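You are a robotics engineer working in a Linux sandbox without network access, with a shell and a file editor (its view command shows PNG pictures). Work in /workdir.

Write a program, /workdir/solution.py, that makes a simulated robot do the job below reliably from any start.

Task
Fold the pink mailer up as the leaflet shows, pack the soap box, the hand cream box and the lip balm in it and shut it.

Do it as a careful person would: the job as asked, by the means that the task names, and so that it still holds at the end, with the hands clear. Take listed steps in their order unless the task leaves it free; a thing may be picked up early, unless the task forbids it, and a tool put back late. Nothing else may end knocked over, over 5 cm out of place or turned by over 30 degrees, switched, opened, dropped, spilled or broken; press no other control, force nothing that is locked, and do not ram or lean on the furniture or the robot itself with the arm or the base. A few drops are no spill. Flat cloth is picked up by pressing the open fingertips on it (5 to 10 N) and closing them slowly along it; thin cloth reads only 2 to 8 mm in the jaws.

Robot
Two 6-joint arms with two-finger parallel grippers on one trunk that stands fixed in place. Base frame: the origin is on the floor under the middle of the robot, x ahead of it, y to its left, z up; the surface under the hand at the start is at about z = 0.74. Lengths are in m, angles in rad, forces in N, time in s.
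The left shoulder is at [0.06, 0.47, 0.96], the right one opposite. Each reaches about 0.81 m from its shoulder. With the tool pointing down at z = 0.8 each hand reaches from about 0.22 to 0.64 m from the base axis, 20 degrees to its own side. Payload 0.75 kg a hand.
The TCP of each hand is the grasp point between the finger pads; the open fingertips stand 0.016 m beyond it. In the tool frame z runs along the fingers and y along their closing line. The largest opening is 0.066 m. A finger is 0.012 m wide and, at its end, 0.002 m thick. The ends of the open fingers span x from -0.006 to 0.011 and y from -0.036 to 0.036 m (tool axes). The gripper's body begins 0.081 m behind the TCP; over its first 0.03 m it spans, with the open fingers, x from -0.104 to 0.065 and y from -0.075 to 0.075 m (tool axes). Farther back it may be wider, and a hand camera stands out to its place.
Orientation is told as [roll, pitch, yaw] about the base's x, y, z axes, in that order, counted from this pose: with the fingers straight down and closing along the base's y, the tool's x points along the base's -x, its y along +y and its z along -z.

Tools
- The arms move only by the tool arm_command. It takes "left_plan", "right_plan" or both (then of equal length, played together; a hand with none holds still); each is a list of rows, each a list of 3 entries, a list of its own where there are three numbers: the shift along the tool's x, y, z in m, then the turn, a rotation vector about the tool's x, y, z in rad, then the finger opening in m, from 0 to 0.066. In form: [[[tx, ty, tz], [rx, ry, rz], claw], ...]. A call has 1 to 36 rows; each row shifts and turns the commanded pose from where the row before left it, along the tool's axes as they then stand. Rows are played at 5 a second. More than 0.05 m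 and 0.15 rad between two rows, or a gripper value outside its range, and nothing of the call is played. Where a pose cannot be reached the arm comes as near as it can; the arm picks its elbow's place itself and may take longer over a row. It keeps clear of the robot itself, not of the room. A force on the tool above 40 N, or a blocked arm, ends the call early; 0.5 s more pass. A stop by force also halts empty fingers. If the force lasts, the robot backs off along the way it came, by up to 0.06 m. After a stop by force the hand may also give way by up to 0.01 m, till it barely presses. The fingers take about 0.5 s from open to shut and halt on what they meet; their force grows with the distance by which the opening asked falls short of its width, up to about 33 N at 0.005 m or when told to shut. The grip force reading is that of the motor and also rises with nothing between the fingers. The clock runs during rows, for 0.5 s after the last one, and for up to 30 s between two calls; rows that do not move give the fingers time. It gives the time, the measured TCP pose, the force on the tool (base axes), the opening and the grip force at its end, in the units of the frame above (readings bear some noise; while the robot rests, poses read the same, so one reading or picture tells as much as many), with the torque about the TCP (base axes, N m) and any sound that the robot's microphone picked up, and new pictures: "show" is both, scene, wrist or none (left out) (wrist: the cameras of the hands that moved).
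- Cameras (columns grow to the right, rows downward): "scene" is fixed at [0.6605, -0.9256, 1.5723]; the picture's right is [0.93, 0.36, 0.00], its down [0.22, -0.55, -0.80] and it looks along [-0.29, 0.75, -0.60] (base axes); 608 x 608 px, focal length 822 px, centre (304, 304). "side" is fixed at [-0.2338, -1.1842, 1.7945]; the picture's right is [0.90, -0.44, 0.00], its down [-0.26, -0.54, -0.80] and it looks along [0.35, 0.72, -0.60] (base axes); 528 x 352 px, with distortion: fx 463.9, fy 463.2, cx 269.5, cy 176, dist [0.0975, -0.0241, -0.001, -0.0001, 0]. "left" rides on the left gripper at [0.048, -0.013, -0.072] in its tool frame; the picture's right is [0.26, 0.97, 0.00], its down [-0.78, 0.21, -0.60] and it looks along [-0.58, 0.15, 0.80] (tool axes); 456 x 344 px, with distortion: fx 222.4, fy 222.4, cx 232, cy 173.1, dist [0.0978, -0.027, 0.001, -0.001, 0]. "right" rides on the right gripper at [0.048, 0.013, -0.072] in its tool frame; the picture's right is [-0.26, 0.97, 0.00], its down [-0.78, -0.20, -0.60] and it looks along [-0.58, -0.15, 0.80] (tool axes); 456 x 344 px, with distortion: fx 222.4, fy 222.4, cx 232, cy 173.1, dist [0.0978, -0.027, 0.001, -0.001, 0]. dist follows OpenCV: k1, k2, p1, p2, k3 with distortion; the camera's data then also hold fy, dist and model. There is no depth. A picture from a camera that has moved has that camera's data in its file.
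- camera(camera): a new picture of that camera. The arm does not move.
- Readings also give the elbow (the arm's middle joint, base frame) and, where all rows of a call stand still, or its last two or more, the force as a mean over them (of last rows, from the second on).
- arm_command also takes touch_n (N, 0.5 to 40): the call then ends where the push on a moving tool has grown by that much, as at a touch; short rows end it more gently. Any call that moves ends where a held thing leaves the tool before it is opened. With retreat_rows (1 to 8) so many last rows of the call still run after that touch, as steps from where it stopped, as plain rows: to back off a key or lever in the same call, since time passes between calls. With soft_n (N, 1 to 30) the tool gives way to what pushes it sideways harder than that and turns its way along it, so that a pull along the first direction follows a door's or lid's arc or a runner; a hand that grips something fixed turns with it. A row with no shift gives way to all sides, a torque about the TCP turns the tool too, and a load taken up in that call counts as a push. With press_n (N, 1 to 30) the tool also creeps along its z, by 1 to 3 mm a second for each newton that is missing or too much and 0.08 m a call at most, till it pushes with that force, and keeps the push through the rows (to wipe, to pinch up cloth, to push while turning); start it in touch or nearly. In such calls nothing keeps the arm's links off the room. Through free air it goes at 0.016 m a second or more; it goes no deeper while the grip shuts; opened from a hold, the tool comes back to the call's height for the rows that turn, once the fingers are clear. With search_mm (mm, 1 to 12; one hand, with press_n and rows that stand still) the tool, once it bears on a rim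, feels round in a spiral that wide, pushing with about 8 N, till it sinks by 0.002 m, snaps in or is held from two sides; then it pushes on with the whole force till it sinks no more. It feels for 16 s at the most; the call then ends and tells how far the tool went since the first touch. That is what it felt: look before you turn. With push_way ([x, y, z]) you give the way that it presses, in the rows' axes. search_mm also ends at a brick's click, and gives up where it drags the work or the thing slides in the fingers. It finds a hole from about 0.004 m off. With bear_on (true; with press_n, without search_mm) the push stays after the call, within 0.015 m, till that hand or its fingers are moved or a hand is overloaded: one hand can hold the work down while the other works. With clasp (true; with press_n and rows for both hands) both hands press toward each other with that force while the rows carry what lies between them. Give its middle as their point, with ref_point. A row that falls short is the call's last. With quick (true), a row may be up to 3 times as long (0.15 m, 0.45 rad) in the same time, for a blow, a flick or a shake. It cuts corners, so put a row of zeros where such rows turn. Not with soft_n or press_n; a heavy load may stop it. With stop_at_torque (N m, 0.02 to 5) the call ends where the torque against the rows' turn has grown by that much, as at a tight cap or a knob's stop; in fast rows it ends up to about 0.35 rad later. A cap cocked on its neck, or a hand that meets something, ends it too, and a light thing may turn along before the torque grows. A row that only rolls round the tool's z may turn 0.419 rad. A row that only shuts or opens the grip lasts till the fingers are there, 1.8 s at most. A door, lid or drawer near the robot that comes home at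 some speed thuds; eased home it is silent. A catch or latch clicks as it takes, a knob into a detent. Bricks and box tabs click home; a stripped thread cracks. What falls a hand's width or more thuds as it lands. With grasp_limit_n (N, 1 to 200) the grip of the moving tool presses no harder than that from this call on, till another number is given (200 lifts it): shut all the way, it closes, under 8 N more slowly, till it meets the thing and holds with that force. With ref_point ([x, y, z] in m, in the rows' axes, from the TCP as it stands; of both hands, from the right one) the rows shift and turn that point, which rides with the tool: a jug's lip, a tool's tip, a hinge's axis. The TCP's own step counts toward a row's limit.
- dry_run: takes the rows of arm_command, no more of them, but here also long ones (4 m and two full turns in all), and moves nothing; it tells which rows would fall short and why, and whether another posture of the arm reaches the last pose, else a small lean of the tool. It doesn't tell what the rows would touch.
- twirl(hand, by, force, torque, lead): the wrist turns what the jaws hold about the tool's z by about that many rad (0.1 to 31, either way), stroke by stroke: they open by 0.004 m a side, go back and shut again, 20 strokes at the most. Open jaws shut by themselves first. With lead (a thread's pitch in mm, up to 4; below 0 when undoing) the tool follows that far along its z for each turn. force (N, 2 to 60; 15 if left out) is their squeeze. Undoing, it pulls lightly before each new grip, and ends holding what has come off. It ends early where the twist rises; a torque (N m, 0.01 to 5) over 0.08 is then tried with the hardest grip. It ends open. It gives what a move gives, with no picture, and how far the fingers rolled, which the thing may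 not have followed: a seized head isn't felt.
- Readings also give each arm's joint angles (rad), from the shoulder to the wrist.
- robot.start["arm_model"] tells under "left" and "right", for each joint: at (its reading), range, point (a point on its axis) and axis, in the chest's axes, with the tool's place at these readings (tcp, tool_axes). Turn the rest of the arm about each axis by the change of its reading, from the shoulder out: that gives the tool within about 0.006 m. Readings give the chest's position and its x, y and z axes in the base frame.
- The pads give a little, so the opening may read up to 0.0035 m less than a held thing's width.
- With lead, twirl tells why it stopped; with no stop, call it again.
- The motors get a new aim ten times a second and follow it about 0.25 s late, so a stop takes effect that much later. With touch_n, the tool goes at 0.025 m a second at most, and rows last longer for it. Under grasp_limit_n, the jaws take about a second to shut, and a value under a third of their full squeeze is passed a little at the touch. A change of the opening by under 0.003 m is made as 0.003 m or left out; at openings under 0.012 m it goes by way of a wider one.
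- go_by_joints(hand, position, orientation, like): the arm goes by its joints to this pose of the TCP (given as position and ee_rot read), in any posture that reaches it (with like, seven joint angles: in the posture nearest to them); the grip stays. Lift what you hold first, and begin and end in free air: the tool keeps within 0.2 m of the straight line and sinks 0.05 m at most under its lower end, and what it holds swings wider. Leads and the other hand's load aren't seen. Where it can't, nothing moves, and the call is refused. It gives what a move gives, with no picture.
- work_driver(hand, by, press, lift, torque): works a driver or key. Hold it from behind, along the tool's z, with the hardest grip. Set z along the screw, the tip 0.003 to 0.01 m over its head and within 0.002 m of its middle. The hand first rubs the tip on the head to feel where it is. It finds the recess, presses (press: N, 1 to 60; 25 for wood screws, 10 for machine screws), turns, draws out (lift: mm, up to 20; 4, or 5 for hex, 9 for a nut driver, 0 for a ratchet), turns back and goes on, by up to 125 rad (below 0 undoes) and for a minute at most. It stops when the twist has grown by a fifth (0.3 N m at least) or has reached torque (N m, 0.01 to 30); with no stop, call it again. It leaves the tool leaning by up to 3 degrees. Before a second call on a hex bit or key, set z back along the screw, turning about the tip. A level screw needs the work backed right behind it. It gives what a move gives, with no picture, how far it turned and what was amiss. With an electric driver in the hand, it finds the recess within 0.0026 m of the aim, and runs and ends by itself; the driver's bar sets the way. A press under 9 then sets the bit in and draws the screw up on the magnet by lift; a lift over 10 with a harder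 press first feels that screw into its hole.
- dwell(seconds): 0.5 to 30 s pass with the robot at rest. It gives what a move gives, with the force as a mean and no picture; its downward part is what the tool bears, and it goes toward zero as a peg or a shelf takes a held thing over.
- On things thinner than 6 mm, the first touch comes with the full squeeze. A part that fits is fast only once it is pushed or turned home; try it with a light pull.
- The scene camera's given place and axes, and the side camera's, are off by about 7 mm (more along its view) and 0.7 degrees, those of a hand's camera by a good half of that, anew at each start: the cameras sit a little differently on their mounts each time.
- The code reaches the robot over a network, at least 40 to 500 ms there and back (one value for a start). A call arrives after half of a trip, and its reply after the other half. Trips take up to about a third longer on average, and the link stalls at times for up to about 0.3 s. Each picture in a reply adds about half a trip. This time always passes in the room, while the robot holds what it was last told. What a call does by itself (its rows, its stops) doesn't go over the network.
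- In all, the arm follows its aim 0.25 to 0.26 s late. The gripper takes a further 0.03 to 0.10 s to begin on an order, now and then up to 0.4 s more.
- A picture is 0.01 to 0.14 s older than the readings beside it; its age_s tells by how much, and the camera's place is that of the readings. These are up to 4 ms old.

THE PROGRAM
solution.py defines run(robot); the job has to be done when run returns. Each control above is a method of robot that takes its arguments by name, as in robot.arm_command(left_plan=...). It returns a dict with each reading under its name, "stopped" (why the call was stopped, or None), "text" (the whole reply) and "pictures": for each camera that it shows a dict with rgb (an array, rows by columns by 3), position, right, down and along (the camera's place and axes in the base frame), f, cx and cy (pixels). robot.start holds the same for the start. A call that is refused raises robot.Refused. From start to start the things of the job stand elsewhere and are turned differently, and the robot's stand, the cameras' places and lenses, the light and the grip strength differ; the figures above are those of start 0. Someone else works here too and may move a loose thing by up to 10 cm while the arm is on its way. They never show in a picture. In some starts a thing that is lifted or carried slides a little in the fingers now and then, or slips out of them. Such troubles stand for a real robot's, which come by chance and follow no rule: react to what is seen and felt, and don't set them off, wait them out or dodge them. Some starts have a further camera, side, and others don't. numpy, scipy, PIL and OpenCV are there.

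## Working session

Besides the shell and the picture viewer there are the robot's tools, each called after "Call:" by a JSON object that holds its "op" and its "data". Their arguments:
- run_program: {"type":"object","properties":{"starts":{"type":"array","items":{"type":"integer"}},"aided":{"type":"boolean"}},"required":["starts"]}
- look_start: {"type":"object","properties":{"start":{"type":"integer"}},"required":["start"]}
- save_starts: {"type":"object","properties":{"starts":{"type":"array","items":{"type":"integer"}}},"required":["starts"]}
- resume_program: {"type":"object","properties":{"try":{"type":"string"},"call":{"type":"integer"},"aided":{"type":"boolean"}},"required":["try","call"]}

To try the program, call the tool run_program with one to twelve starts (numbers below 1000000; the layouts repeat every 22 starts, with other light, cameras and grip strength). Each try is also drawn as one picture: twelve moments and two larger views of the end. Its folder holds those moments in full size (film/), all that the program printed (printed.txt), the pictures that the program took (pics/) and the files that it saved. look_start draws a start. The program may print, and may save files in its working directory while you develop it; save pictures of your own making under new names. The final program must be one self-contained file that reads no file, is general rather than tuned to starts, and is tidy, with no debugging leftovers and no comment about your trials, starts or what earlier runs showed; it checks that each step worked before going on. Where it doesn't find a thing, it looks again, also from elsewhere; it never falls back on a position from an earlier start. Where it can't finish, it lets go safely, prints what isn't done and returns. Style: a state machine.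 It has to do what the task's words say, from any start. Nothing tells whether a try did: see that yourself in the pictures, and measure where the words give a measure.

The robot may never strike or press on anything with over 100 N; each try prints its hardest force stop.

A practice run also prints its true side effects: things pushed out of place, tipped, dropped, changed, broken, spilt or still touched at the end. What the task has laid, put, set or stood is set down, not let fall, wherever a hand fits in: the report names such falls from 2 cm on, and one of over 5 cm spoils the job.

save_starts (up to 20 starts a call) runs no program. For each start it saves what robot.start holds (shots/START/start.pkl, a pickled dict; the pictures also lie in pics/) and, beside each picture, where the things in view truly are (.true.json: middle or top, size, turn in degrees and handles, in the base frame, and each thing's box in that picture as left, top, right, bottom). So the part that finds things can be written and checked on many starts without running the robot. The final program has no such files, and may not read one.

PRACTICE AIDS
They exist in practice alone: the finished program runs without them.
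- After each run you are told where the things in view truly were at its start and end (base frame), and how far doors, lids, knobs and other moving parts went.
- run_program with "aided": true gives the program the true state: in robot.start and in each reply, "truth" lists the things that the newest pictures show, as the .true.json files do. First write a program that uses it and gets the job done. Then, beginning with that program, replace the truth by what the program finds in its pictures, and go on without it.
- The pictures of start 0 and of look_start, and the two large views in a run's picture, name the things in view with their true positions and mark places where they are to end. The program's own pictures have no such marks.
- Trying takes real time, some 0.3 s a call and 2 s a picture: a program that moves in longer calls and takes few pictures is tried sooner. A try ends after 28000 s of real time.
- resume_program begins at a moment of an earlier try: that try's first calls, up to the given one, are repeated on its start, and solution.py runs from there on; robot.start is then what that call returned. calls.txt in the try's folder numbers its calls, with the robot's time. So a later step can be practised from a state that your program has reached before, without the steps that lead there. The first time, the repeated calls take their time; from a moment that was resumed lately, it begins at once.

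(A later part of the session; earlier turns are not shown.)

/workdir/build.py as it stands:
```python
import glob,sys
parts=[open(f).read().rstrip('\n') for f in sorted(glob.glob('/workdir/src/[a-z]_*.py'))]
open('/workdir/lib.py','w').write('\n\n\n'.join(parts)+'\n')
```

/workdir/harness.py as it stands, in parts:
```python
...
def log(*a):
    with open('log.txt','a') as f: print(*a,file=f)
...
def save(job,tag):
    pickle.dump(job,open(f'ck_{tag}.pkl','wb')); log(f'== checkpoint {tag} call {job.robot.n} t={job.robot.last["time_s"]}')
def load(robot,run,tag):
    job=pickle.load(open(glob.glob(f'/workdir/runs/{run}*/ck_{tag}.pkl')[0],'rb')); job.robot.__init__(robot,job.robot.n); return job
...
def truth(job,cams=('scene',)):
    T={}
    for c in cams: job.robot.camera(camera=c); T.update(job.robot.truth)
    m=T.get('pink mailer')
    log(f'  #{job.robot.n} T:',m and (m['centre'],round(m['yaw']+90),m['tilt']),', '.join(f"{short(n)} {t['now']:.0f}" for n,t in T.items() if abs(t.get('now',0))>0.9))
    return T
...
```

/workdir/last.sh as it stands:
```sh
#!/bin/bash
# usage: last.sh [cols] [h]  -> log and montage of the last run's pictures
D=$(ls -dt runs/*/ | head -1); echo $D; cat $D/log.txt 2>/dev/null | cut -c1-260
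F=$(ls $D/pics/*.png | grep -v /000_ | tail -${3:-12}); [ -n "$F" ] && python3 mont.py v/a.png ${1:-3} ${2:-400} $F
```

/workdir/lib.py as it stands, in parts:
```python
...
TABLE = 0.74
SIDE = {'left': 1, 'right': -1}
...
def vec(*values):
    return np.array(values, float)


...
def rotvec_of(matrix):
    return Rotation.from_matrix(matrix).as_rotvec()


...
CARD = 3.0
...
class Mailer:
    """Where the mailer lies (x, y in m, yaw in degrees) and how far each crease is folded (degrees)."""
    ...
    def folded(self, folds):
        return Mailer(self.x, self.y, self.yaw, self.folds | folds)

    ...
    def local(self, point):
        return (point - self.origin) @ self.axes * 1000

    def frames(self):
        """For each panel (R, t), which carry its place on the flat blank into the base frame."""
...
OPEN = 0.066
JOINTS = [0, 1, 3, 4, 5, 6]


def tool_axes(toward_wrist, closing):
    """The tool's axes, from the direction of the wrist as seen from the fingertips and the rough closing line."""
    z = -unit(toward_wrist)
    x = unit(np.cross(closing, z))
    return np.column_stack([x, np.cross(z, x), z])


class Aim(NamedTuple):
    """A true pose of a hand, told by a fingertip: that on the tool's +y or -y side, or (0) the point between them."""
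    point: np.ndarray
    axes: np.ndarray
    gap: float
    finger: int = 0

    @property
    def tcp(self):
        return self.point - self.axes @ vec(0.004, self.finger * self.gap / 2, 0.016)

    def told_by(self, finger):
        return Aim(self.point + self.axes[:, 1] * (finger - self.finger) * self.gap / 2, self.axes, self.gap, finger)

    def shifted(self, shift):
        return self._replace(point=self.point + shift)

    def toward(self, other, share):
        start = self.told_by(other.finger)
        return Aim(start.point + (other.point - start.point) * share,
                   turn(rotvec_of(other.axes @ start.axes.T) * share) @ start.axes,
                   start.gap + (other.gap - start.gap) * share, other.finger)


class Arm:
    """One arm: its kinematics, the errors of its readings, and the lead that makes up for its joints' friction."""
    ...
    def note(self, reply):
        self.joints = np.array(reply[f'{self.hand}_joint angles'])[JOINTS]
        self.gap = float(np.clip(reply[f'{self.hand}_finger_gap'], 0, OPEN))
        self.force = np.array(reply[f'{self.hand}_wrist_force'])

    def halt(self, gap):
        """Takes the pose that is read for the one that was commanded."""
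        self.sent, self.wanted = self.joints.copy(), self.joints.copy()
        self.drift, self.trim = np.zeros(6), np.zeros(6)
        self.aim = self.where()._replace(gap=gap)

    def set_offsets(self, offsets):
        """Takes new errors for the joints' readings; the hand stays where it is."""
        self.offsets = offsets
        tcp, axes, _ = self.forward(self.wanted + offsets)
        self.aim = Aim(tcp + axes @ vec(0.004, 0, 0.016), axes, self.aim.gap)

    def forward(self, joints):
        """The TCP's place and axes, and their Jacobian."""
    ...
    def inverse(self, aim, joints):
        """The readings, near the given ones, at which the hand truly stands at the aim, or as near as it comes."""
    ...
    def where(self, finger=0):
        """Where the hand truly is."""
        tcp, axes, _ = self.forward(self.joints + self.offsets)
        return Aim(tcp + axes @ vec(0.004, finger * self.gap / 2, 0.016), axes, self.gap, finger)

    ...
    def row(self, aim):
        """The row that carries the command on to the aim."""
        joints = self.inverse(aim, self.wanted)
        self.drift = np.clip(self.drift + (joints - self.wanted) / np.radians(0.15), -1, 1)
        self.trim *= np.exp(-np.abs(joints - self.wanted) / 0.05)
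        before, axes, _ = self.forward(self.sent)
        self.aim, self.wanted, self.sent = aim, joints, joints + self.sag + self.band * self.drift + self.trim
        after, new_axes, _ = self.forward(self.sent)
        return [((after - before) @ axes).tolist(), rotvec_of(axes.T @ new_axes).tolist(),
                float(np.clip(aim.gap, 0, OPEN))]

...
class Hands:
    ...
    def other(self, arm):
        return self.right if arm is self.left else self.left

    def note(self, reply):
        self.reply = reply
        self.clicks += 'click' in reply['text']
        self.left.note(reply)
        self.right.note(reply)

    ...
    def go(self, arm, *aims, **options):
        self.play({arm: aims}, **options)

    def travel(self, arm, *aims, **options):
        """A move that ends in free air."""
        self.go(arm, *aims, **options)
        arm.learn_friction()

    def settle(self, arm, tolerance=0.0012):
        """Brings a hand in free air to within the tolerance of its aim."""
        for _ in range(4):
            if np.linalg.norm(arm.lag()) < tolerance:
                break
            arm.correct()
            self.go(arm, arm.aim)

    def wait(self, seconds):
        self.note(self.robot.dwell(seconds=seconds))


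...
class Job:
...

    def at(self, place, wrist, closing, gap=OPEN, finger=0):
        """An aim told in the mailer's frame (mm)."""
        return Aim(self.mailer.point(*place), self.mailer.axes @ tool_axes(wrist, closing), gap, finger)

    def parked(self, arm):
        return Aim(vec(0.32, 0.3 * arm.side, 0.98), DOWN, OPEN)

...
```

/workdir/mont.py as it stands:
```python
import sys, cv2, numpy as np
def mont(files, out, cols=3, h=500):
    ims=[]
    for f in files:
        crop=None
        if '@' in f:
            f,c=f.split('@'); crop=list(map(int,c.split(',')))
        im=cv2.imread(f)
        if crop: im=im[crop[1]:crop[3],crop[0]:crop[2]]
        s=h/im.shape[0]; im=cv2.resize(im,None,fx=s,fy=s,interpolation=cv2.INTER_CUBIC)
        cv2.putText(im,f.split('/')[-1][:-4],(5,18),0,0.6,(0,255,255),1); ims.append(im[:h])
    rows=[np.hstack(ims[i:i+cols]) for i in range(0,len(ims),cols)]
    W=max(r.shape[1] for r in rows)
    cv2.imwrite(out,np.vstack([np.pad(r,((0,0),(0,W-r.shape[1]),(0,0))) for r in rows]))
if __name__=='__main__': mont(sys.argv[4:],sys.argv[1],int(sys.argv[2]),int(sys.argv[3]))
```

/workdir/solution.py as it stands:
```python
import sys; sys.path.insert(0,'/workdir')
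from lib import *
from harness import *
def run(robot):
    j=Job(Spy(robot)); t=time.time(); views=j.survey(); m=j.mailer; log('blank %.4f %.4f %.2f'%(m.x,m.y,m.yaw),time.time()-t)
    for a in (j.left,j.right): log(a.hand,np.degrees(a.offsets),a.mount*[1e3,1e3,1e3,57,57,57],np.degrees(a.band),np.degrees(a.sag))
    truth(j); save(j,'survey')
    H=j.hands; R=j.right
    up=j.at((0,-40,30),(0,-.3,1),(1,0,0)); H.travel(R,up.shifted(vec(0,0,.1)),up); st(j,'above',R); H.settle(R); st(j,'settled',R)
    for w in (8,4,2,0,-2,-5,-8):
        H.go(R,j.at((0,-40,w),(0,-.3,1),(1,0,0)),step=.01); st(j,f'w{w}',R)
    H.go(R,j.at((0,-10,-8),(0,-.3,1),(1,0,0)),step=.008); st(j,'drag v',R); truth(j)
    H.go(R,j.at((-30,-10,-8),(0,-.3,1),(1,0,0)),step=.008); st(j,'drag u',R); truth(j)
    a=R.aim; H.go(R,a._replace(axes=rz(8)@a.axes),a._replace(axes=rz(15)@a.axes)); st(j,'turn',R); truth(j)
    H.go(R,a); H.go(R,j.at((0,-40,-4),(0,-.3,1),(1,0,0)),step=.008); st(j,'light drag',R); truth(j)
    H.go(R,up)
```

```bash
cd /workdir && ./last.sh 5 300 15
```

```text
runs/013_start9/
blank 0.3394 0.0024 0.24 21.277607679367065
left [ 0.5 -0.2  0.1  0.7 -0.4 -2. ] [-1.9  4.2  1.   0.1 -0.  -0.2] [0.3 0.6 0.6 0.3 0.4 0.5] [-0.  -0.  -0.1 -0.1  0.   0.1]
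right [ 0.1  0.4 -0.4 -1.4  1.7  2.7] [-0.1 -1.6  2.7 -0.3  0.1  0.4] [0.2 0.6 0.4 0.4 0.3 0.5] [ 0.  -0.1 -0.   0.2 -0.1 -0.1]
  #22 T: ([0.342, 0.004, 0.741], 0, 0) 
```

```bash
cd /workdir && sed -i 's/t={job.robot.last\["time_s"\]}/t={job.hands.reply["time_s"]}/' harness.py && python3 - <<'EOF'
s=open('solution.py').read()
a=s.index("    j=Job("); b=s.index("    H=j.hands")
s=s[:a]+"    j=load(robot,'013','survey')\n"+s[b:]
open('solution.py','w').write(s)
EOF
```

```text
(no output)
```

Call:
{"op": "resume_program", "data": {"try": "013_start9", "call": 22, "aided": true}}

```text
start 9: the program ran to its end; ended at 56 s after 22 calls; force stops 0; side effects: none; picture: runs/014_start9/film.png
truly, at the start (base frame, m): pink mailer middle [0.342, 0.004, 0.741], turned -90.0 degrees; soap box middle [0.456, -0.199, 0.748], turned -177.0 degrees; pink mailer inside top [0.346, 0.005, 0.743], turned -90.0 degrees; hand cream box middle [0.344, -0.295, 0.748], turned 63.0 degrees; lip balm middle [0.6, 0.242, 0.748], turned 17.0 degrees; caddy handle middle [0.375, -0.405, 0.812], turned -180.0 degrees; pink mailer left outer wall middle [0.342, 0.134, 0.741], turned to -0.0 degrees (shut 90.0, open 0.0); pink mailer left wall top middle [0.341, 0.169, 0.741], turned to 0.0 degrees (shut 90.0, open 0.0); pink mailer left front ear middle [0.255, 0.124, 0.741], turned to -0.0 degrees (shut 90.0, open 0.0); pink mailer left inner wall middle [0.341, 0.204, 0.741], turned to 0.0 degrees (shut 90.0, open 0.0); pink mailer left back ear middle [0.428, 0.125, 0.741], turned to 0.0 degrees (shut 90.0, open 0.0); pink mailer right inner wall middle [0.344, -0.195, 0.741], turned to 0.0 degrees (shut 90.0, open 0.0); pink mailer right wall top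 middle [0.343, -0.16, 0.741], turned to 0.0 degrees (shut 90.0, open 0.0); pink mailer front wall middle [0.255, 0.004, 0.741], turned to 0.0 degrees (shut 90.0, open 0.0); pink mailer right back ear middle [0.43, -0.115, 0.741], turned to 0.0 degrees (shut 90.0, open 0.0); pink mailer back wall middle [0.431, 0.005, 0.741], turned to -0.0 degrees (shut 90.0, open 0.0)
truly, at the end (base frame, m): pink mailer middle [0.342, 0.015, 0.741], turned -90.0 degrees; soap box middle [0.456, -0.199, 0.748], turned -177.0 degrees; pink mailer inside top [0.346, 0.015, 0.743], turned -90.0 degrees; hand cream box middle [0.344, -0.295, 0.748], turned 63.0 degrees; lip balm middle [0.6, 0.242, 0.748], turned 17.0 degrees; pink mailer right outer wall middle [0.341, -0.115, 0.742], turned to 0.0 degrees (shut 90.0, open 0.0); pink mailer right wall top middle [0.341, -0.15, 0.742], turned to -0.0 degrees (shut 90.0, open 0.0); pink mailer right back ear middle [0.428, -0.106, 0.742], turned to 0.0 degrees (shut 90.0, open 0.0); pink mailer right front ear middle [0.255, -0.105, 0.742], turned to 0.0 degrees (shut 90.0, open 0.0); pink mailer back wall middle [0.43, 0.014, 0.742], turned to 0.0 degrees (shut 90.0, open 0.0); pink mailer front wall middle [0.254, 0.015, 0.742], turned to 0.0 degrees (shut 90.0, open 0.0); pink mailer right inner wall middle [0.341, -0.185, 0.742], turned to -0.0 degrees (shut 90.0, open 0.0); pink mailer right lid wing middle [0.516, -0.096, 0.742], turned to 0.0 degrees (shut 90.0, open 0.0); pink mailer lid middle [0.516, 0.014, 0.742], turned to -0.0 degrees (shut 90.0, open 0.0); pink mailer left outer wall middle [0.342, 0.145, 0.742], turned to 0.0 degrees (shut 90.0, open 0.0); pink mailer left back ear middle [0.429, 0.134, 0.742], turned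 to 0.0 degrees (shut 90.0, open 0.0)
truly, parts that move: pink mailer left outer wall turns from 90 (shut) to 0 (open) degrees: -0 at the start, -0 to 0.1 on the way, 0 at the end; pink mailer left wall top turns from 90 (shut) to 0 (open) degrees: 0 at the start, 0 to 0 on the way, 0 at the end; pink mailer left front ear turns from 90 (shut) to 0 (open) degrees: -0 at the start, -0 to -0 on the way, 0 at the end; pink mailer left inner wall turns from 90 (shut) to 0 (open) degrees: 0 at the start, 0 to 0 on the way, 0 at the end; pink mailer left back ear turns from 90 (shut) to 0 (open) degrees: 0 at the start, 0 to 0 on the way, 0 at the end; pink mailer right inner wall turns from 90 (shut) to 0 (open) degrees: 0 at the start, 0 to 0 on the way, -0 at the end; pink mailer right wall top turns from 90 (shut) to 0 (open) degrees: 0 at the start, 0 to 0 on the way, -0 at the end; pink mailer front wall turns from 90 (shut) to 0 (open) degrees: 0 at the start, 0 to 0 on the way, 0 at the end
```

```bash
cd /workdir && ./last.sh 4 400 4
```

```text
runs/014_start9/
#23 above r tip [ -0.6 -41.2  28.6] lag [0.6 1.1 1.3] F [0.  0.7 1.1] gap 65.9
#27 settled r tip [ -0.4 -40.6  31.3] lag [ 0.4  0.6 -1.3] F [ 0.3 -0.7 -1.4] gap 65.9
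#28 w8 r tip [  0.4 -39.6   9.3] lag [-0.3 -0.4 -1.3] F [-0.4 -1.1  1.2] gap 65.9
#29 w4 r tip [ -0.3 -40.4   4.1] lag [ 0.3  0.3 -0.2] F [-1.7 -2.2  1.8] gap 65.9
#30 w2 r tip [  1.1 -38.3   4.4] lag [-1.  -1.7 -2.4] F [-1.5 -3.5  5.5] gap 65.9
#31 w0 r tip [  1.6 -37.2   3.8] lag [-1.6 -2.8 -3.8] F [-2.4 -3.9  5.8] gap 65.9
#32 w-2 r tip [  2.3 -36.1   4.5] lag [-2.2 -3.8 -6.5] F [-2.4 -4.8  8.1] gap 65.9
#33 w-5 r tip [  2.6 -35.5   3.8] lag [-2.5 -4.3 -8.7] F [-2.9 -5.3 11.9] gap 65.9
#34 w-8 r tip [  3.  -34.4   3.9] lag [ -2.9  -5.4 -11.8] F [-2.9 -6.2 15.7] gap 65.9
#35 drag v r tip [ 12.4 -11.8   4. ] lag [-12.    1.9 -11.9] F [-2.6 -8.3 15.3] gap 65.9
  #36 T: ([0.354, 0.031, 0.741], 0, 0) 
#37 drag u r tip [ -8.9 -10.2   5.1] lag [-20.4   0.5 -12.9] F [4.  0.6 8.7] gap 65.1
  #38 T: ([0.338, 0.032, 0.741], -2, 0) 
#39 turn r tip [-17.5  -3.5   4.4] lag [-12.1  -6.  -12.2] F [2.5 1.1 9.2] gap 65.1
  #40 T: ([0.334, 0.031, 0.741], -2, 0) 
#42 light drag r tip [ -6.1 -29.3   4.4] lag [  6.1 -10.5  -8.2] F [-1.1  3.4  5.4] gap 65.9
  #43 T: ([0.34, 0.018, 0.741], 0, 0) 
```

```bash
cd /workdir && cat > t7.py <<'EOF'
from lib import *
import pickle
np.set_printoptions(precision=2,suppress=True,linewidth=200)
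st=pickle.load(open('shots/9/start.pkl','rb'))
for h in SIDE:
    a=Arm(h,st); X=[];Y=[]
    for run in ('011','012'):
      for e in pickle.load(open(f'runs/{run}_start9/hist.pkl','rb')):
        r=e['r']; a.note(r); p,R,g=e['cmd'][h]
        qc=a.inverse(Aim(p+R@vec(.004,0,.016),R,0),a.joints)
        if qc[2]<.5: continue
        X.append(qc-a.joints); Y.append(-a.forward(a.joints)[2].T@np.r_[r[h+'_wrist_force'],r[h+'_moment']])
    X=np.array(X);Y=np.array(Y)
    for j in range(6):
        c=np.polyfit(Y[:,j],X[:,j],1); print(h,j,'K %.0f'%(1/c[0]),'bias %.2f'%np.degrees(c[1]),'res %.2f'%np.degrees(np.std(np.polyval(c,Y[:,j])-X[:,j])),'range',np.degrees([X[:,j].min(),X[:,j].max()]))
EOF
python3 t7.py
```

```text
left 0 K 66 bias -0.16 res 0.43 range [-2.75  2.13]
left 1 K 220 bias 0.19 res 0.47 range [-1.78  3.03]
left 2 K 125 bias -0.09 res 0.45 range [-1.15  1.58]
left 3 K 90 bias -0.43 res 0.43 range [-1.79  1.01]
left 4 K 179 bias -0.18 res 0.26 range [-2.2   0.53]
left 5 K 31 bias 0.12 res 0.49 range [-1.02  1.69]
right 0 K 154 bias 0.17 res 0.20 range [-0.64  0.79]
right 1 K 305 bias -0.01 res 0.36 range [-1.33  1.23]
right 2 K 171 bias -0.14 res 0.33 range [-1.46  1.19]
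right 3 K 127 bias 0.45 res 0.42 range [-0.38  1.99]
right 4 K 74 bias 0.24 res 0.34 range [-1.22  0.82]
right 5 K 11 bias -0.16 res 0.32 range [-1.27  0.85]
```

```bash
cd /workdir && cat > solution.py <<'EOF'
import sys; sys.path.insert(0,'/workdir')
from lib import *
from harness import *
def run(robot):
    j=load(robot,'013','survey'); H=j.hands; L=j.left; D=[]
    for wr,cl in (((0,.3,1),(0,1,0)),((-.5,.1,1),(1,0,0))):
        A=lambda u,v,w: j.at((u,270+v,w),wr,cl,0)
        H.travel(L,A(0,0,120),A(0,0,20)); 
        for p in ((0,0,5),(0,0,0),(0,0,-5),(0,0,-10),(0,0,-15),(8,0,-15),(16,0,-15),(0,0,-15),(-8,0,-15),(-16,0,-15),(0,0,-15),(0,8,-15),(0,16,-15),(0,0,-15),(0,-8,-15),(0,-16,-15),(0,0,-15),(0,0,-8),(0,0,-3)):
            H.go(L,A(*p),step=.005,rest=3); r=H.reply
            D.append((L.sent.copy(),L.joints.copy(),L.forward(L.joints)[2],np.r_[r.get('left_mean force',r['left_wrist_force']),r['left_moment']]))
            if len(D)<20: st(j,str(p),L)
        H.go(L,A(0,0,120))
    log(list(r))
    pickle.dump(D,open('D.pkl','wb'))
EOF
```

```text
(no output)
```

Call:
{"op": "resume_program", "data": {"try": "013_start9", "call": 22}}

```text
start 9: the program crashed; ended at 40 s after 5 calls; force stops 1, the hardest at 56 N; side effects: none; picture: runs/015_start9/film.png
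truly, at the start (base frame, m): pink mailer middle [0.342, 0.004, 0.741], turned -90.0 degrees; soap box middle [0.456, -0.199, 0.748], turned -177.0 degrees; pink mailer inside top [0.346, 0.005, 0.743], turned -90.0 degrees; hand cream box middle [0.344, -0.295, 0.748], turned 63.0 degrees; lip balm middle [0.6, 0.242, 0.748], turned 17.0 degrees; caddy handle middle [0.375, -0.405, 0.812], turned -180.0 degrees; pink mailer left outer wall middle [0.342, 0.134, 0.741], turned to -0.0 degrees (shut 90.0, open 0.0); pink mailer left wall top middle [0.341, 0.169, 0.741], turned to 0.0 degrees (shut 90.0, open 0.0); pink mailer left front ear middle [0.255, 0.124, 0.741], turned to -0.0 degrees (shut 90.0, open 0.0); pink mailer left inner wall middle [0.341, 0.204, 0.741], turned to 0.0 degrees (shut 90.0, open 0.0); pink mailer left back ear middle [0.428, 0.125, 0.741], turned to 0.0 degrees (shut 90.0, open 0.0); pink mailer right inner wall middle [0.344, -0.195, 0.741], turned to 0.0 degrees (shut 90.0, open 0.0); pink mailer right wall top middle [0.343, -0.16, 0.741], turned to 0.0 degrees (shut 90.0, open 0.0); pink mailer front wall middle [0.255, 0.004, 0.741], turned to 0.0 degrees (shut 90.0, open 0.0); pink mailer right back ear middle [0.43, -0.115, 0.741], turned to 0.0 degrees (shut 90.0, open 0.0); pink mailer back wall middle [0.431, 0.005, 0.741], turned to -0.0 degrees (shut 90.0, open 0.0)
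truly, at the end (base frame, m): pink mailer middle [0.342, 0.004, 0.741], turned -90.0 degrees; soap box middle [0.456, -0.199, 0.748], turned -177.0 degrees; pink mailer inside top [0.346, 0.005, 0.743], turned -90.0 degrees; hand cream box middle [0.344, -0.295, 0.748], turned 63.0 degrees; lip balm middle [0.6, 0.242, 0.748], turned 17.0 degrees; pink mailer left inner wall middle [0.341, 0.204, 0.741], turned to 0.0 degrees (shut 90.0, open 0.0); pink mailer left wall top middle [0.341, 0.169, 0.741], turned to 0.0 degrees (shut 90.0, open 0.0); pink mailer left outer wall middle [0.342, 0.134, 0.741], turned to -0.0 degrees (shut 90.0, open 0.0); pink mailer left front ear middle [0.255, 0.124, 0.741], turned to -0.0 degrees (shut 90.0, open 0.0); pink mailer left back ear middle [0.428, 0.125, 0.741], turned to 0.0 degrees (shut 90.0, open 0.0); caddy handle middle [0.375, -0.405, 0.812], turned -180.0 degrees; pink mailer left lid wing middle [0.517, 0.116, 0.741], turned to 0.0 degrees (shut 90.0, open 0.0); pink mailer right inner wall middle [0.344, -0.195, 0.741], turned to 0.0 degrees (shut 90.0, open 0.0); pink mailer front wall middle [0.255, 0.004, 0.741], turned to 0.0 degrees (shut 90.0, open 0.0); pink mailer back wall middle [0.431, 0.005, 0.741], turned to -0.0 degrees (shut 90.0, open 0.0); pink mailer right wall top middle [0.343, -0.16, 0.741], turned to 0.0 degrees (shut 90.0, open 0.0)
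truly, parts that move: pink mailer left outer wall turns from 90 (shut) to 0 (open) degrees: -0 at the start, -0 to -0 on the way, -0 at the end; pink mailer left wall top turns from 90 (shut) to 0 (open) degrees: 0 at the start, 0 to 0 on the way, 0 at the end; pink mailer left front ear turns from 90 (shut) to 0 (open) degrees: -0 at the start, -0 to -0 on the way, -0 at the end; pink mailer left inner wall turns from 90 (shut) to 0 (open) degrees: 0 at the start, 0 to 0 on the way, 0 at the end; pink mailer left back ear turns from 90 (shut) to 0 (open) degrees: 0 at the start, 0 to 0 on the way, 0 at the end; pink mailer right inner wall turns from 90 (shut) to 0 (open) degrees: 0 at the start, 0 to 0 on the way, 0 at the end; pink mailer right wall top turns from 90 (shut) to 0 (open) degrees: 0 at the start, 0 to 0 on the way, 0 at the end; pink mailer front wall turns from 90 (shut) to 0 (open) degrees: 0 at the start, 0 to 0 on the way, 0 at the end
Traceback (most recent call last):
  File "solution.py", line 10, in run
    H.go(L,A(*p),step=.005,rest=3); r=H.reply
    ~~~~^^^^^^^^^^^^^^^^^^^^^^^^^^
  File "/workdir/lib.py", line 518, in go
    self.play({arm: aims}, **options)
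    ~~~~~~~~~^^^^^^^^^^^^^^^^^^^^^^^^
  File "/workdir/lib.py", line 515, in play
    raise Blocked(self.reply['stopped'])
lib.Blocked: stopped in row 2 (left hand): the force on the tool passed its limit at 56 N (the readings are from after the stop); the commanded pose is now the measured one
```

```bash
cd /workdir && cat runs/015*/log.txt && python3 - <<'EOF'
import pickle,numpy as np,glob
np.set_printoptions(precision=2,suppress=True,linewidth=200)
D=pickle.load(open(glob.glob('runs/015*/D.pkl')[0],'rb'))
X=np.array([s-q for s,q,J,F in D]); Y=np.array([-J.T@F for s,q,J,F in D])
for j in range(6):
  for k in (slice(0,19),slice(19,38)):
    c=np.polyfit(X[k,j],Y[k,j],1); print(j,'K %.0f'%c[0],'bias %.2f'%c[1],'res Nm %.2f'%np.std(np.polyval(c,X[k,j])-Y[k,j]),'range',np.degrees([X[k,j].min(),X[k,j].max()]))
EOF
```

```text
#24 (0, 0, 5) l tip [ -4.6 269.1   4. ] lag [4.5 0.9 1. ] F [-1.4  0.   1.2] gap 0.0
#25 (0, 0, 0) l tip [ -4.9 269.3   1.1] lag [ 4.7  0.6 -1.1] F [-6.9  5.5 13.6] gap 0.0
#26 (0, 0, -5) l tip [ -4.5 269.2   1.1] lag [ 4.3  0.7 -6. ] F [-13.9  11.2  32.2] gap 0.0
  #27 STOP stopped in row 2 (left hand): the force on the tool passed its limit at 56 N (the readings are from after the stop); the commanded pose is now the measured oneTraceback (most recent call last):
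  File "<stdin>", line 3, in <module>
IndexError: list index out of range
```

```bash
cd /workdir && python3 - <<'EOF'
s=open('src/d_arm.py').read()
s=s.replace('''JOINTS = [0, 1, 3, 4, 5, 6]
''','''JOINTS = [0, 1, 3, 4, 5, 6]
STIFFNESS = vec(100, 300, 250, 60, 80, 20)
''')
s=s.replace('''or (0) the point between them."""''','''or (0) the point between them.

    push is the force (N, base axes) that the fingertip is to exert there.
    """''')
s=s.replace('''    finger: int = 0

''','''    finger: int = 0
    push: np.ndarray = vec(0, 0, 0)

''')
s=s.replace('''        return Aim(self.point + self.axes[:, 1] * (finger - self.finger) * self.gap / 2, self.axes, self.gap, finger)''','''        return self._replace(point=self.point + self.axes[:, 1] * (finger - self.finger) * self.gap / 2, finger=finger)''')
s=s.replace('''start.gap + (other.gap - start.gap) * share, other.finger)''','''start.gap + (other.gap - start.gap) * share, other.finger,
                   start.push + (other.push - start.push) * share)''')
s=s.replace('''self.aim = Aim(tcp + axes @ vec(0.004, 0, 0.016), axes, self.aim.gap)''','''self.aim = Aim(tcp + axes @ vec(0.004, 0, 0.016), axes, self.aim.gap, 0, self.aim.push).told_by(self.aim.finger)''')
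s=s.replace('''        self.drift = np.clip(self.drift + (joints - self.wanted) / np.radians(0.15), -1, 1)
''','''        load = self.forward(joints)[2].T @ np.r_[aim.push, np.cross(aim.point - aim.tcp, aim.push)] / STIFFNESS
        self.drift = np.clip(self.drift + (joints - self.wanted) / np.radians(0.15), -1, 1)
''')
s=s.replace('''        self.aim, self.wanted, self.sent = aim, joints, joints + self.sag + self.band * self.drift + self.trim
''','''        self.aim, self.wanted = aim, joints
        self.sent = joints + load + self.sag + self.band * self.drift + self.trim
''')
open('src/d_arm.py','w').write(s)
s=open('src/f_job.py').read()
s=s.replace('''gap=OPEN, finger=0):''','''gap=OPEN, finger=0, push=(0, 0, 0)):''').replace('''closing), gap, finger)''','''closing), gap, finger,
                   self.mailer.axes @ push)''')
open('src/f_job.py','w').write(s)
EOF
python3 build.py; cat > solution.py <<'EOF'
import sys; sys.path.insert(0,'/workdir')
from lib import *
from harness import *
def run(robot):
    j=load(robot,'013','survey'); H=j.hands; L=j.left; D=[]
    for wr,cl in (((0,.3,1),(0,1,0)),((-.5,.1,1),(1,0,0))):
        A=lambda w,f=(0,0,0): j.at((60,240,w),wr,cl,0,0,f)
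        H.travel(L,A(120),A(20)); H.go(L,A(1),step=.005)
        for f in ((0,0,-3),(0,0,-8),(0,0,-15),(4,0,-15),(8,0,-15),(0,0,-15),(-4,0,-15),(-8,0,-15),(0,0,-15),(0,4,-15),(0,8,-15),(0,0,-15),(0,-4,-15),(0,-8,-15),(0,0,-15),(0,0,-8),(0,0,-3)):
            H.go(L,A(1,f),rest=3); r=H.reply
            D.append((L.sent.copy(),L.joints.copy(),L.forward(L.joints)[2],np.r_[r.get('left_mean force',r['left_wrist_force']),r['left_moment']])); pickle.dump(D,open('D.pkl','wb'))
            if len(D)<18: st(j,str(f),L)
        H.go(L,A(120))
    log(list(r))
EOF
```

```text
(no output)
```

Call:
{"op": "resume_program", "data": {"try": "013_start9", "call": 22}}

```text
start 9: the program ran to its end; ended at 94 s after 40 calls; force stops 0; side effects: none; picture: runs/016_start9/film.png
truly, at the start (base frame, m): pink mailer middle [0.342, 0.004, 0.741], turned -90.0 degrees; soap box middle [0.456, -0.199, 0.748], turned -177.0 degrees; pink mailer inside top [0.346, 0.005, 0.743], turned -90.0 degrees; hand cream box middle [0.344, -0.295, 0.748], turned 63.0 degrees; lip balm middle [0.6, 0.242, 0.748], turned 17.0 degrees; caddy handle middle [0.375, -0.405, 0.812], turned -180.0 degrees; pink mailer left outer wall middle [0.342, 0.134, 0.741], turned to -0.0 degrees (shut 90.0, open 0.0); pink mailer left wall top middle [0.341, 0.169, 0.741], turned to 0.0 degrees (shut 90.0, open 0.0); pink mailer left front ear middle [0.255, 0.124, 0.741], turned to -0.0 degrees (shut 90.0, open 0.0); pink mailer left inner wall middle [0.341, 0.204, 0.741], turned to 0.0 degrees (shut 90.0, open 0.0); pink mailer left back ear middle [0.428, 0.125, 0.741], turned to 0.0 degrees (shut 90.0, open 0.0); pink mailer right inner wall middle [0.344, -0.195, 0.741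], turned to 0.0 degrees (shut 90.0, open 0.0); pink mailer right wall top middle [0.343, -0.16, 0.741], turned to 0.0 degrees (shut 90.0, open 0.0); pink mailer front wall middle [0.255, 0.004, 0.741], turned to 0.0 degrees (shut 90.0, open 0.0); pink mailer right back ear middle [0.43, -0.115, 0.741], turned to 0.0 degrees (shut 90.0, open 0.0); pink mailer back wall middle [0.431, 0.005, 0.741], turned to -0.0 degrees (shut 90.0, open 0.0)
truly, at the end (base frame, m): pink mailer middle [0.342, 0.004, 0.741], turned -90.0 degrees; soap box middle [0.456, -0.199, 0.748], turned -177.0 degrees; pink mailer inside top [0.346, 0.005, 0.743], turned -90.0 degrees; hand cream box middle [0.344, -0.295, 0.748], turned 63.0 degrees; lip balm middle [0.6, 0.242, 0.748], turned 17.0 degrees; pink mailer left inner wall middle [0.341, 0.204, 0.741], turned to 0.0 degrees (shut 90.0, open 0.0); pink mailer left wall top middle [0.341, 0.169, 0.741], turned to 0.0 degrees (shut 90.0, open 0.0); pink mailer left outer wall middle [0.342, 0.134, 0.741], turned to -0.0 degrees (shut 90.0, open 0.0); pink mailer left back ear middle [0.428, 0.125, 0.741], turned to 0.0 degrees (shut 90.0, open 0.0); caddy handle middle [0.375, -0.405, 0.812], turned -180.0 degrees; pink mailer left lid wing middle [0.517, 0.116, 0.741], turned to 0.0 degrees (shut 90.0, open 0.0); pink mailer left front ear middle [0.255, 0.124, 0.741], turned to -0.0 degrees (shut 90.0, open 0.0); pink mailer back wall middle [0.431, 0.005, 0.741], turned to -0.0 degrees (shut 90.0, open 0.0); pink mailer right inner wall middle [0.344, -0.195, 0.741], turned to 0.0 degrees (shut 90.0, open 0.0); pink mailer right wall top middle [0.343, -0.16, 0.741], turned to 0.0 degrees (shut 90.0, open 0.0); pink mailer lid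 middle [0.517, 0.006, 0.741], turned to -0.0 degrees (shut 90.0, open 0.0)
truly, parts that move: pink mailer left outer wall turns from 90 (shut) to 0 (open) degrees: -0 at the start, -0 to -0 on the way, -0 at the end; pink mailer left wall top turns from 90 (shut) to 0 (open) degrees: 0 at the start, 0 to 0 on the way, 0 at the end; pink mailer left front ear turns from 90 (shut) to 0 (open) degrees: -0 at the start, -0 to -0 on the way, -0 at the end; pink mailer left inner wall turns from 90 (shut) to 0 (open) degrees: 0 at the start, 0 to 0 on the way, 0 at the end; pink mailer left back ear turns from 90 (shut) to 0 (open) degrees: 0 at the start, 0 to 0 on the way, 0 at the end; pink mailer right inner wall turns from 90 (shut) to 0 (open) degrees: 0 at the start, 0 to 0 on the way, 0 at the end; pink mailer right wall top turns from 90 (shut) to 0 (open) degrees: 0 at the start, 0 to 0 on the way, 0 at the end; pink mailer front wall turns from 90 (shut) to 0 (open) degrees: 0 at the start, 0 to 0 on the way, 0 at the end
```

```bash
cd /workdir && cat runs/016*/log.txt && cat > t8.py <<'EOF'
import pickle,numpy as np,glob,sys
np.set_printoptions(precision=2,suppress=True,linewidth=200)
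D=pickle.load(open(glob.glob(f'runs/{sys.argv[1]}*/D.pkl')[0],'rb'))
X=np.array([s-q for s,q,J,F in D]); Y=np.array([-J.T@F for s,q,J,F in D])
for j in range(6):
  for k in (slice(0,17),slice(17,38)):
    c=np.polyfit(X[k,j],Y[k,j],1); print(j,'K %.0f'%c[0],'bias %.2f'%c[1],'res Nm %.2f'%np.std(np.polyval(c,X[k,j])-Y[k,j]),'range',np.degrees([X[k,j].min(),X[k,j].max()]))
EOF
python3 t8.py 016
```

```text
#25 (0, 0, -3) l tip [ 56.5 238.2   1.6] lag [ 3.3  1.6 -0.5] F [-5.9  4.6 11.7] gap 0.0
#26 (0, 0, -8) l tip [ 56.5 238.2   1.6] lag [ 3.3  1.6 -0.5] F [-4.9  2.4 16.8] gap 0.0
#27 (0, 0, -15) l tip [ 56.5 238.5   1.5] lag [ 3.3  1.4 -0.4] F [-5.   1.5 20.8] gap 0.0
#28 (4, 0, -15) l tip [ 56.5 238.5   1.5] lag [ 3.3  1.4 -0.4] F [-8.3  2.6 21.6] gap 0.0
#29 (8, 0, -15) l tip [ 56.7 238.5   1.4] lag [ 3.1  1.5 -0.3] F [-13.1   1.9  24.2] gap 0.0
#30 (0, 0, -15) l tip [ 56.5 238.5   1.5] lag [ 3.3  1.4 -0.4] F [-4.2  1.9 22.1] gap 0.0
#31 (-4, 0, -15) l tip [ 56.2 238.6   1.2] lag [ 3.7  1.2 -0.1] F [-0.3  1.9 21.3] gap 0.0
#32 (-8, 0, -15) l tip [ 55.7 238.6   1.2] lag [ 4.1  1.2 -0.1] F [ 4.5  0.8 19.9] gap 0.0
#33 (0, 0, -15) l tip [ 56.7 238.3   1.5] lag [ 3.1  1.6 -0.4] F [-3.1  1.8 19.7] gap 0.0
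#34 (0, 4, -15) l tip [ 57.  238.5   1.5] lag [ 2.9  1.4 -0.4] F [-4.4  0.2 20. ] gap 0.0
#35 (0, 8, -15) l tip [ 57.  238.5   1.5] lag [ 2.9  1.4 -0.4] F [-2.5 -5.6 18.9] gap 0.0
#36 (0, 0, -15) l tip [ 56.7 238.3   1.5] lag [ 3.1  1.6 -0.4] F [-4.6  1.6 21.5] gap 0.0
#37 (0, -4, -15) l tip [ 56.7 238.3   1.5] lag [ 3.1  1.6 -0.4] F [-2.5  5.8 20.3] gap 0.0
#38 (0, -8, -15) l tip [ 56.7 238.1   1.5] lag [ 3.1  1.8 -0.4] F [-3.8  9.7 22.1] gap 0.0
#39 (0, 0, -15) l tip [ 56.3 238.4   1.5] lag [ 3.5  1.5 -0.4] F [-3.6  1.5 20.9] gap 0.0
#40 (0, 0, -8) l tip [ 56.3 238.4   1.5] lag [ 3.5  1.5 -0.4] F [-5.2  3.6 18. ] gap 0.0
#41 (0, 0, -3) l tip [ 56.3 238.4   1.5] lag [ 3.5  1.5 -0.4] F [-6.1  4.  15.1] gap 0.0
['stopped', 'text', 'time_s', 'left_position', 'left_ee_rot', 'left_wrist_force', 'left_mean force', 'left_moment', 'left_finger_gap', 'left_grasp_force', 'left_joint angles', 'left_elbow', 'right_position', 'right_ee_rot', 'right_wrist_force', 'right_mean force', 'right_moment', 'right_finger_gap', 'right_grasp_force', 'right_joint angles', 'right_elbow', "left joints allow a turn about the tool's z of", 'chest position', 'chest axes', 'pictures']
0 K 87 bias 0.37 res Nm 0.25 range [-1.91  1.13]
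0 K 83 bias 0.60 res Nm 0.30 range [-1.74  1.49]
1 K 214 bias 0.57 res Nm 0.43 range [0.93 2.16]
1 K 230 bias -1.13 res Nm 0.42 range [0.69 1.98]
2 K 267 bias -0.96 res Nm 0.38 range [-0.05  1.32]
2 K 251 bias -1.25 res Nm 0.68 range [0.28 1.51]
3 K 44 bias 0.65 res Nm 0.12 range [-2.33 -0.58]
3 K 1 bias 0.35 res Nm 0.20 range [-3.18  1.06]
4 K 89 bias 0.38 res Nm 0.17 range [-2.06  0.3 ]
4 K 80 bias -0.08 res Nm 0.17 range [-1.4   0.55]
5 K 6 bias -0.04 res Nm 0.03 range [0.26 0.81]
5 K 0 bias 0.05 res Nm 0.04 range [-1.05  3.14]
```

```bash
cd /workdir
python3 - <<'EOF'
s=open('src/d_arm.py').read()
s=s.replace("vec(100, 300, 250, 60, 80, 20)","vec(90, 230, 250, 45, 85, 15)")
s=s.replace("self.drift, self.trim = np.zeros(6), np.zeros(6)","self.drift, self.trim, self.load = np.zeros(6), np.zeros(6), np.zeros(6)")
s=s.replace("np.clip(self.drift + (joints - self.wanted) / np.radians(0.15), -1, 1)","np.clip(self.drift + (joints + load - self.wanted - self.load) / np.radians(0.15), -1, 1)")
s=s.replace("self.aim, self.wanted = aim, joints\n","self.aim, self.wanted, self.load = aim, joints, load\n")
open('src/d_arm.py','w').write(s)
EOF
cat >> src/f_job.py <<'EOF'

    def on(self, panel, folds, place, wrist, closing, gap, finger=0, push=(0, 0, 0)):
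        """An aim that rides on a panel: told on the flat blank, from the card's middle plane (mm)."""
        R, t = self.mailer.folded(folds).frames()[panel]
        return Aim(R @ place / 1000 + t, R @ tool_axes(wrist, closing), gap, finger, R @ push)

    def bear(self, arm, push):
        """Aims at where the fingertip has got to, so that it exerts just the given force (mailer's axes)."""
        self.hands.go(arm, arm.aim._replace(point=arm.where(arm.aim.finger).point, push=self.mailer.axes @ push))

    def land(self, arm, aim, force):
        """Lowers a fingertip onto the surface at the aim and presses on it."""
        self.hands.travel(arm, aim.shifted(vec(0, 0, 0.008)), step=0.02)
        self.hands.settle(arm, 0.002)
        self.hands.go(arm, aim._replace(push=vec(0, 0, -5)), step=0.004)
        self.bear(arm, (0, 0, -force))

    def hold(self, arm, u, v, wrist, closing, force):
        aim = self.at((u, v, CARD), wrist, closing, 0)
        self.hands.travel(arm, arm.aim.shifted(vec(0, 0, 0.04)), aim.shifted(vec(0, 0, 0.05)))
        self.land(arm, aim, force)

    def let_go(self, arm, height=0.04):
        self.hands.go(arm, arm.aim._replace(push=vec(0, 0, 0)), arm.aim._replace(push=vec(0, 0, 0)).shifted(vec(0, 0, height)), step=0.015)

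    def lift_edge(self, arm, edge, inward, width, closing, angle, lean=(0, 0, 0)):
        """Lifts a flat flap by the friction of a fingertip on its edge, so that its crease keeps it off the table."""
        inward, up = vec(*inward, 0), vec(0, 0, 1)
        finger = -int(np.sign(np.dot(closing, inward)))
        wrist = up - 0.33 * inward
        start = self.at(vec(*edge, 0.5) - 7 * inward, wrist, closing, OPEN, finger)
        self.hands.travel(arm, start.shifted(vec(0, 0, 0.05)))
        self.land(arm, start, 2.5)
        st(self, 'landed', arm)
        height = self.mailer.local(arm.aim.point)[2]
        self.hands.go(arm, self.at(vec(*edge, height) + 2 * inward, wrist, closing, OPEN, finger, 6 * inward - 2 * up), step=0.003)
        st(self, 'at edge', arm)
        hinge = self.mailer.local(arm.where(finger).point) + width * inward
        arc = []
        for a in np.radians(np.linspace(0, angle, 8)):
            out = up * np.sin(a) - inward * np.cos(a)
            arc.append(self.at(hinge + width * out, wrist, closing, OPEN, finger, -6 * out))
        self.hands.go(arm, *arc, step=0.01, rest=5)
        st(self, 'lifted', arm)
        truth(self)
        away = arm.aim._replace(push=vec(0, 0, 0)).shifted(self.mailer.axes @ (0.015 * up - 0.01 * inward))
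        self.hands.go(arm, away, away.shifted(self.mailer.axes @ (-0.03 * inward)), step=0.015)

    def raise_back(self):
        L, R = self.left, self.right
        self.hold(R, 150, -50, (-0.35, -0.45, 1), (1, -0.8, 0), 16)
        st(self, 'hold', R)
        self.lift_edge(L, (184, 140.5), (0, -1), 53, (0, 1, 0), 65)
        truth(self)
        self.let_go(R)
        self.hold(R, 0, -200, (0, -0.38, 1), (0, 1, 0), 20)
        save(self, 'wing')

    def fold_back(self):
        L = self.left

        def wing(back, lid, fold, gap, push=0):
            aim = self.on('left wing', {'back': back, 'lid': lid, 'left wing': fold}, (180, 99, -1.5), (0, 1, 0), (0, 0, -1), gap, 1)
            return aim._replace(push=vec(0, 0, -push))

        under = wing(0, 0, 48, OPEN)
        self.hands.travel(L, under.shifted(self.mailer.axes @ vec(0, 0.05, 0.03)), under.shifted(self.mailer.axes @ vec(0, 0.05, -0.002)))
        self.hands.settle(L, 0.002)
        self.hands.go(L, under, step=0.01)
        self.hands.go(L, *[wing(0, 0, 48, gap) for gap in (0.05, 0.035, 0.02, 0.008, 0)], rest=2)
        st(self, 'pinched', L)
        truth(self)
        for states in (((15, 0, 45, 0), (30, 0, 40, 0), (45, 0, 30, 1)), ((60, 0, 22, 3), (75, -5, 15, 5), (90, -15, 10, 6)),
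                       ((105, -25, 5, 6), (120, -35, 0, 6)), ((130, -40, 0, 6), (140, -45, 0, 6))):
            self.hands.go(L, *[wing(back, lid, fold, 0, push) for back, lid, fold, push in states], step=0.01)
            st(self, f'{states[-1]}', L, self.right)
            truth(self)
        self.hands.wait(10)
        self.hands.go(L, *[wing(back, lid, 0, 0) for back, lid in ((125, -37), (110, -30), (95, -24), (85, -20))], step=0.01)
        self.hands.go(L, wing(85, -20, 0, 0.03).told_by(0).shifted(L.aim.axes[:, 1] * 0.015), rest=2)
        self.hands.go(L, L.aim.shifted(-0.07 * L.aim.axes[:, 2]))
        truth(self)
EOF
cat > src/z_dev.py <<'EOF'
from harness import st, truth, save, log
EOF
cat > dry.py <<'EOF'
"""offline: plays Job methods with a perfect arm; reports reach, joints, clearances"""
import lib,pickle,numpy as np,harness
from lib import *
np.set_printoptions(precision=0,suppress=True,linewidth=220)
lib.st=lib.truth=lib.save=lambda *a,**k:None; lib.log=lambda *a:None
def hull(gap):
    P=[(x,s*(gap/2+y),z) for s in (1,-1) for x,y,z in ((-1,0,16),(9,0,16),(-1,2,16),(9,2,16),(-28,0,-42),(22,0,-42),(-28,24,-42),(22,24,-42))]
    P+=[(x,y,z) for x in (-32,25) for y in (-75,0,75) for z in (-66,-95)]+[(65,y,z) for y in (-30,30) for z in (-70,-100)]
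    P+=[(x,y,z) for x,z in ((-104,-112),(-90,-92),(-70,-130)) for y in (-22,22)]+[(x,y,z) for x in (-30,30) for y in (-30,30) for z in (-160,-230)]
    return np.array(P)/1000
class Fake:
    def __init__(s,start): s.start=start
def make(x=.34,y=0,yaw=0,start=9):
    j=Job(Fake(pickle.load(open(f'/workdir/shots/{start}/start.pkl','rb')))); j.mailer=Mailer(x,y,yaw); H=j.hands
    def play(paths,step=.03,rest=0,**k):
        import inspect; f=[x for x in inspect.stack()[1:] if x.function not in('go','travel','play','settle')][0]
        for arm,aims in paths.items():
            miss=0;low=1;plat=1;Q=[];sep=1
            for aim in aims:
                a0=arm.aim
                for i in range(1,9):
                    a=a0.toward(aim,i/8); arm.row(a); p,R,_=arm.forward(arm.wanted); Q.append(arm.wanted)
                    miss=max(miss,np.linalg.norm(p-a.tcp)+.1*np.linalg.norm(rotvec_of(R@a.axes.T))); P=hull(a.gap*1000)@a.axes.T+a.tcp
                    low=min(low,P[16:,2].min()-TABLE); plat=min(plat,np.maximum(P[:,0]-.18,P[:,2]-.83).min())
                    o=H.other(arm).aim; O=hull(o.gap*1000)@o.axes.T+o.tcp
                    if len(paths)==1: sep=min(sep,np.linalg.norm(P[:,None]-O[None],axis=2).min())
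            arm.joints=arm.wanted.copy(); arm.gap=arm.aim.gap; Q=np.degrees(Q)
            bad=miss>.001 or low<.02 or plat<.012 or np.abs(Q[:,4]).min()<14 or sep<.035
            if bad or VERB: print('!!' if bad else '  ',f'{f.function}:{f.lineno}',arm.hand[0],'miss %.0f low %.0f plat %.0f sep %.0f'%(miss*1e3,low*1e3,plat*1e3,sep*1e3),'q',Q[-1],'min|q6| %.0f'%np.abs(Q[:,4]).min())
    H.play=play; H.wait=lambda s:None; H.settle=lambda *a,**k:None
    H.play({a:[j.parked(a)] for a in (j.left,j.right)})
    return j
VERB=0
EOF
python3 build.py && python3 -c "
import dry
dry.VERB=1
j=dry.make(); j.raise_back(); j.fold_back()
"
```

```text
   make:31 l miss 0 low 313 plat 142 sep 1000 q [ 33.  -7. 110.   0.  77.  33.] min|q6| 77
   make:31 r miss 0 low 317 plat 149 sep 1000 q [ 33.  -7. 110.   0.  77.  33.] min|q6| 77
   hold:705 r miss 0 low 100 plat 148 sep 309 q [ 43.  41.  83.  10.  27. 163.] min|q6| 27
   land:698 r miss 0 low 58 plat 193 sep 311 q [ 43.  46.  82.  12.  22. 161.] min|q6| 22
   land:700 r miss 0 low 50 plat 193 sep 333 q [ 43.  47.  82.  13.  21. 160.] min|q6| 21
   bear:694 r miss 0 low 50 plat 193 sep 335 q [ 43.  47.  82.  13.  21. 160.] min|q6| 21
   lift_edge:717 l miss 0 low 115 plat 161 sep 112 q [31. 50. 61. 18. 61. 24.] min|q6| 60
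   land:698 l miss 0 low 73 plat 283 sep 99 q [31. 54. 61. 19. 57. 22.] min|q6| 57
   land:700 l miss 0 low 65 plat 283 sep 99 q [31. 54. 61. 19. 56. 22.] min|q6| 56
   bear:694 l miss 0 low 65 plat 283 sep 99 q [31. 54. 61. 19. 56. 22.] min|q6| 56
   lift_edge:721 l miss 0 low 65 plat 283 sep 90 q [32. 55. 59. 19. 57. 23.] min|q6| 56
   lift_edge:728 l miss 0 low 65 plat 283 sep 76 q [35. 55. 50. 16. 65. 29.] min|q6| 57
   lift_edge:732 l miss 0 low 115 plat 283 sep 77 q [31. 48. 60. 18. 63. 24.] min|q6| 63
   let_go:709 r miss 0 low 50 plat 193 sep 103 q [ 43.  42.  83.  11.  26. 163.] min|q6| 21
   hold:705 r miss 0 low 95 plat 99 sep 99 q [ 34.  19. 122.  34.  32.   7.] min|q6| 26
   land:698 r miss 0 low 61 plat 99 sep 264 q [ 34.  25. 122.  41.  26.  -2.] min|q6| 26
   land:700 r miss 0 low 53 plat 99 sep 270 q [ 34.  27. 122.  43.  25.  -4.] min|q6| 25
   bear:694 r miss 0 low 53 plat 99 sep 272 q [ 34.  27. 122.  43.  25.  -4.] min|q6| 25
   fold_back:752 l miss 0 low 40 plat 279 sep 276 q [ 24.  50.  77.  55.  49. -13.] min|q6| 49
   fold_back:754 l miss 0 low 40 plat 279 sep 253 q [29. 53. 69. 52. 48. -5.] min|q6| 48
!! fold_back:755 l miss 0 low 20 plat 279 sep 254 q [ 26.  54.  73.  55.  47. -11.] min|q6| 47
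   fold_back:760 l miss 0 low 22 plat 177 sep 276 q [  28.   37.  109.  124.   46. -110.] min|q6| 32
   fold_back:760 l miss 0 low 59 plat 136 sep 260 q [  27.   40.  117.  123.   74. -146.] min|q6| 48
   fold_back:760 l miss 0 low 53 plat 115 sep 258 q [  26.   42.  118.  115.   81. -157.] min|q6| 75
   fold_back:760 l miss 0 low 39 plat 87 sep 258 q [  29.   43.  122.  118.   83. -172.] min|q6| 81
   fold_back:764 l miss 0 low 41 plat 90 sep 258 q [  23.   46.  105.  110.   79. -128.] min|q6| 79
   fold_back:765 l miss 0 low 50 plat 172 sep 261 q [  23.   46.  105.  110.   79. -128.] min|q6| 79
   fold_back:766 l miss 0 low 50 plat 172 sep 270 q [  13.   44.  110.  102.   84. -130.] min|q6| 80
```

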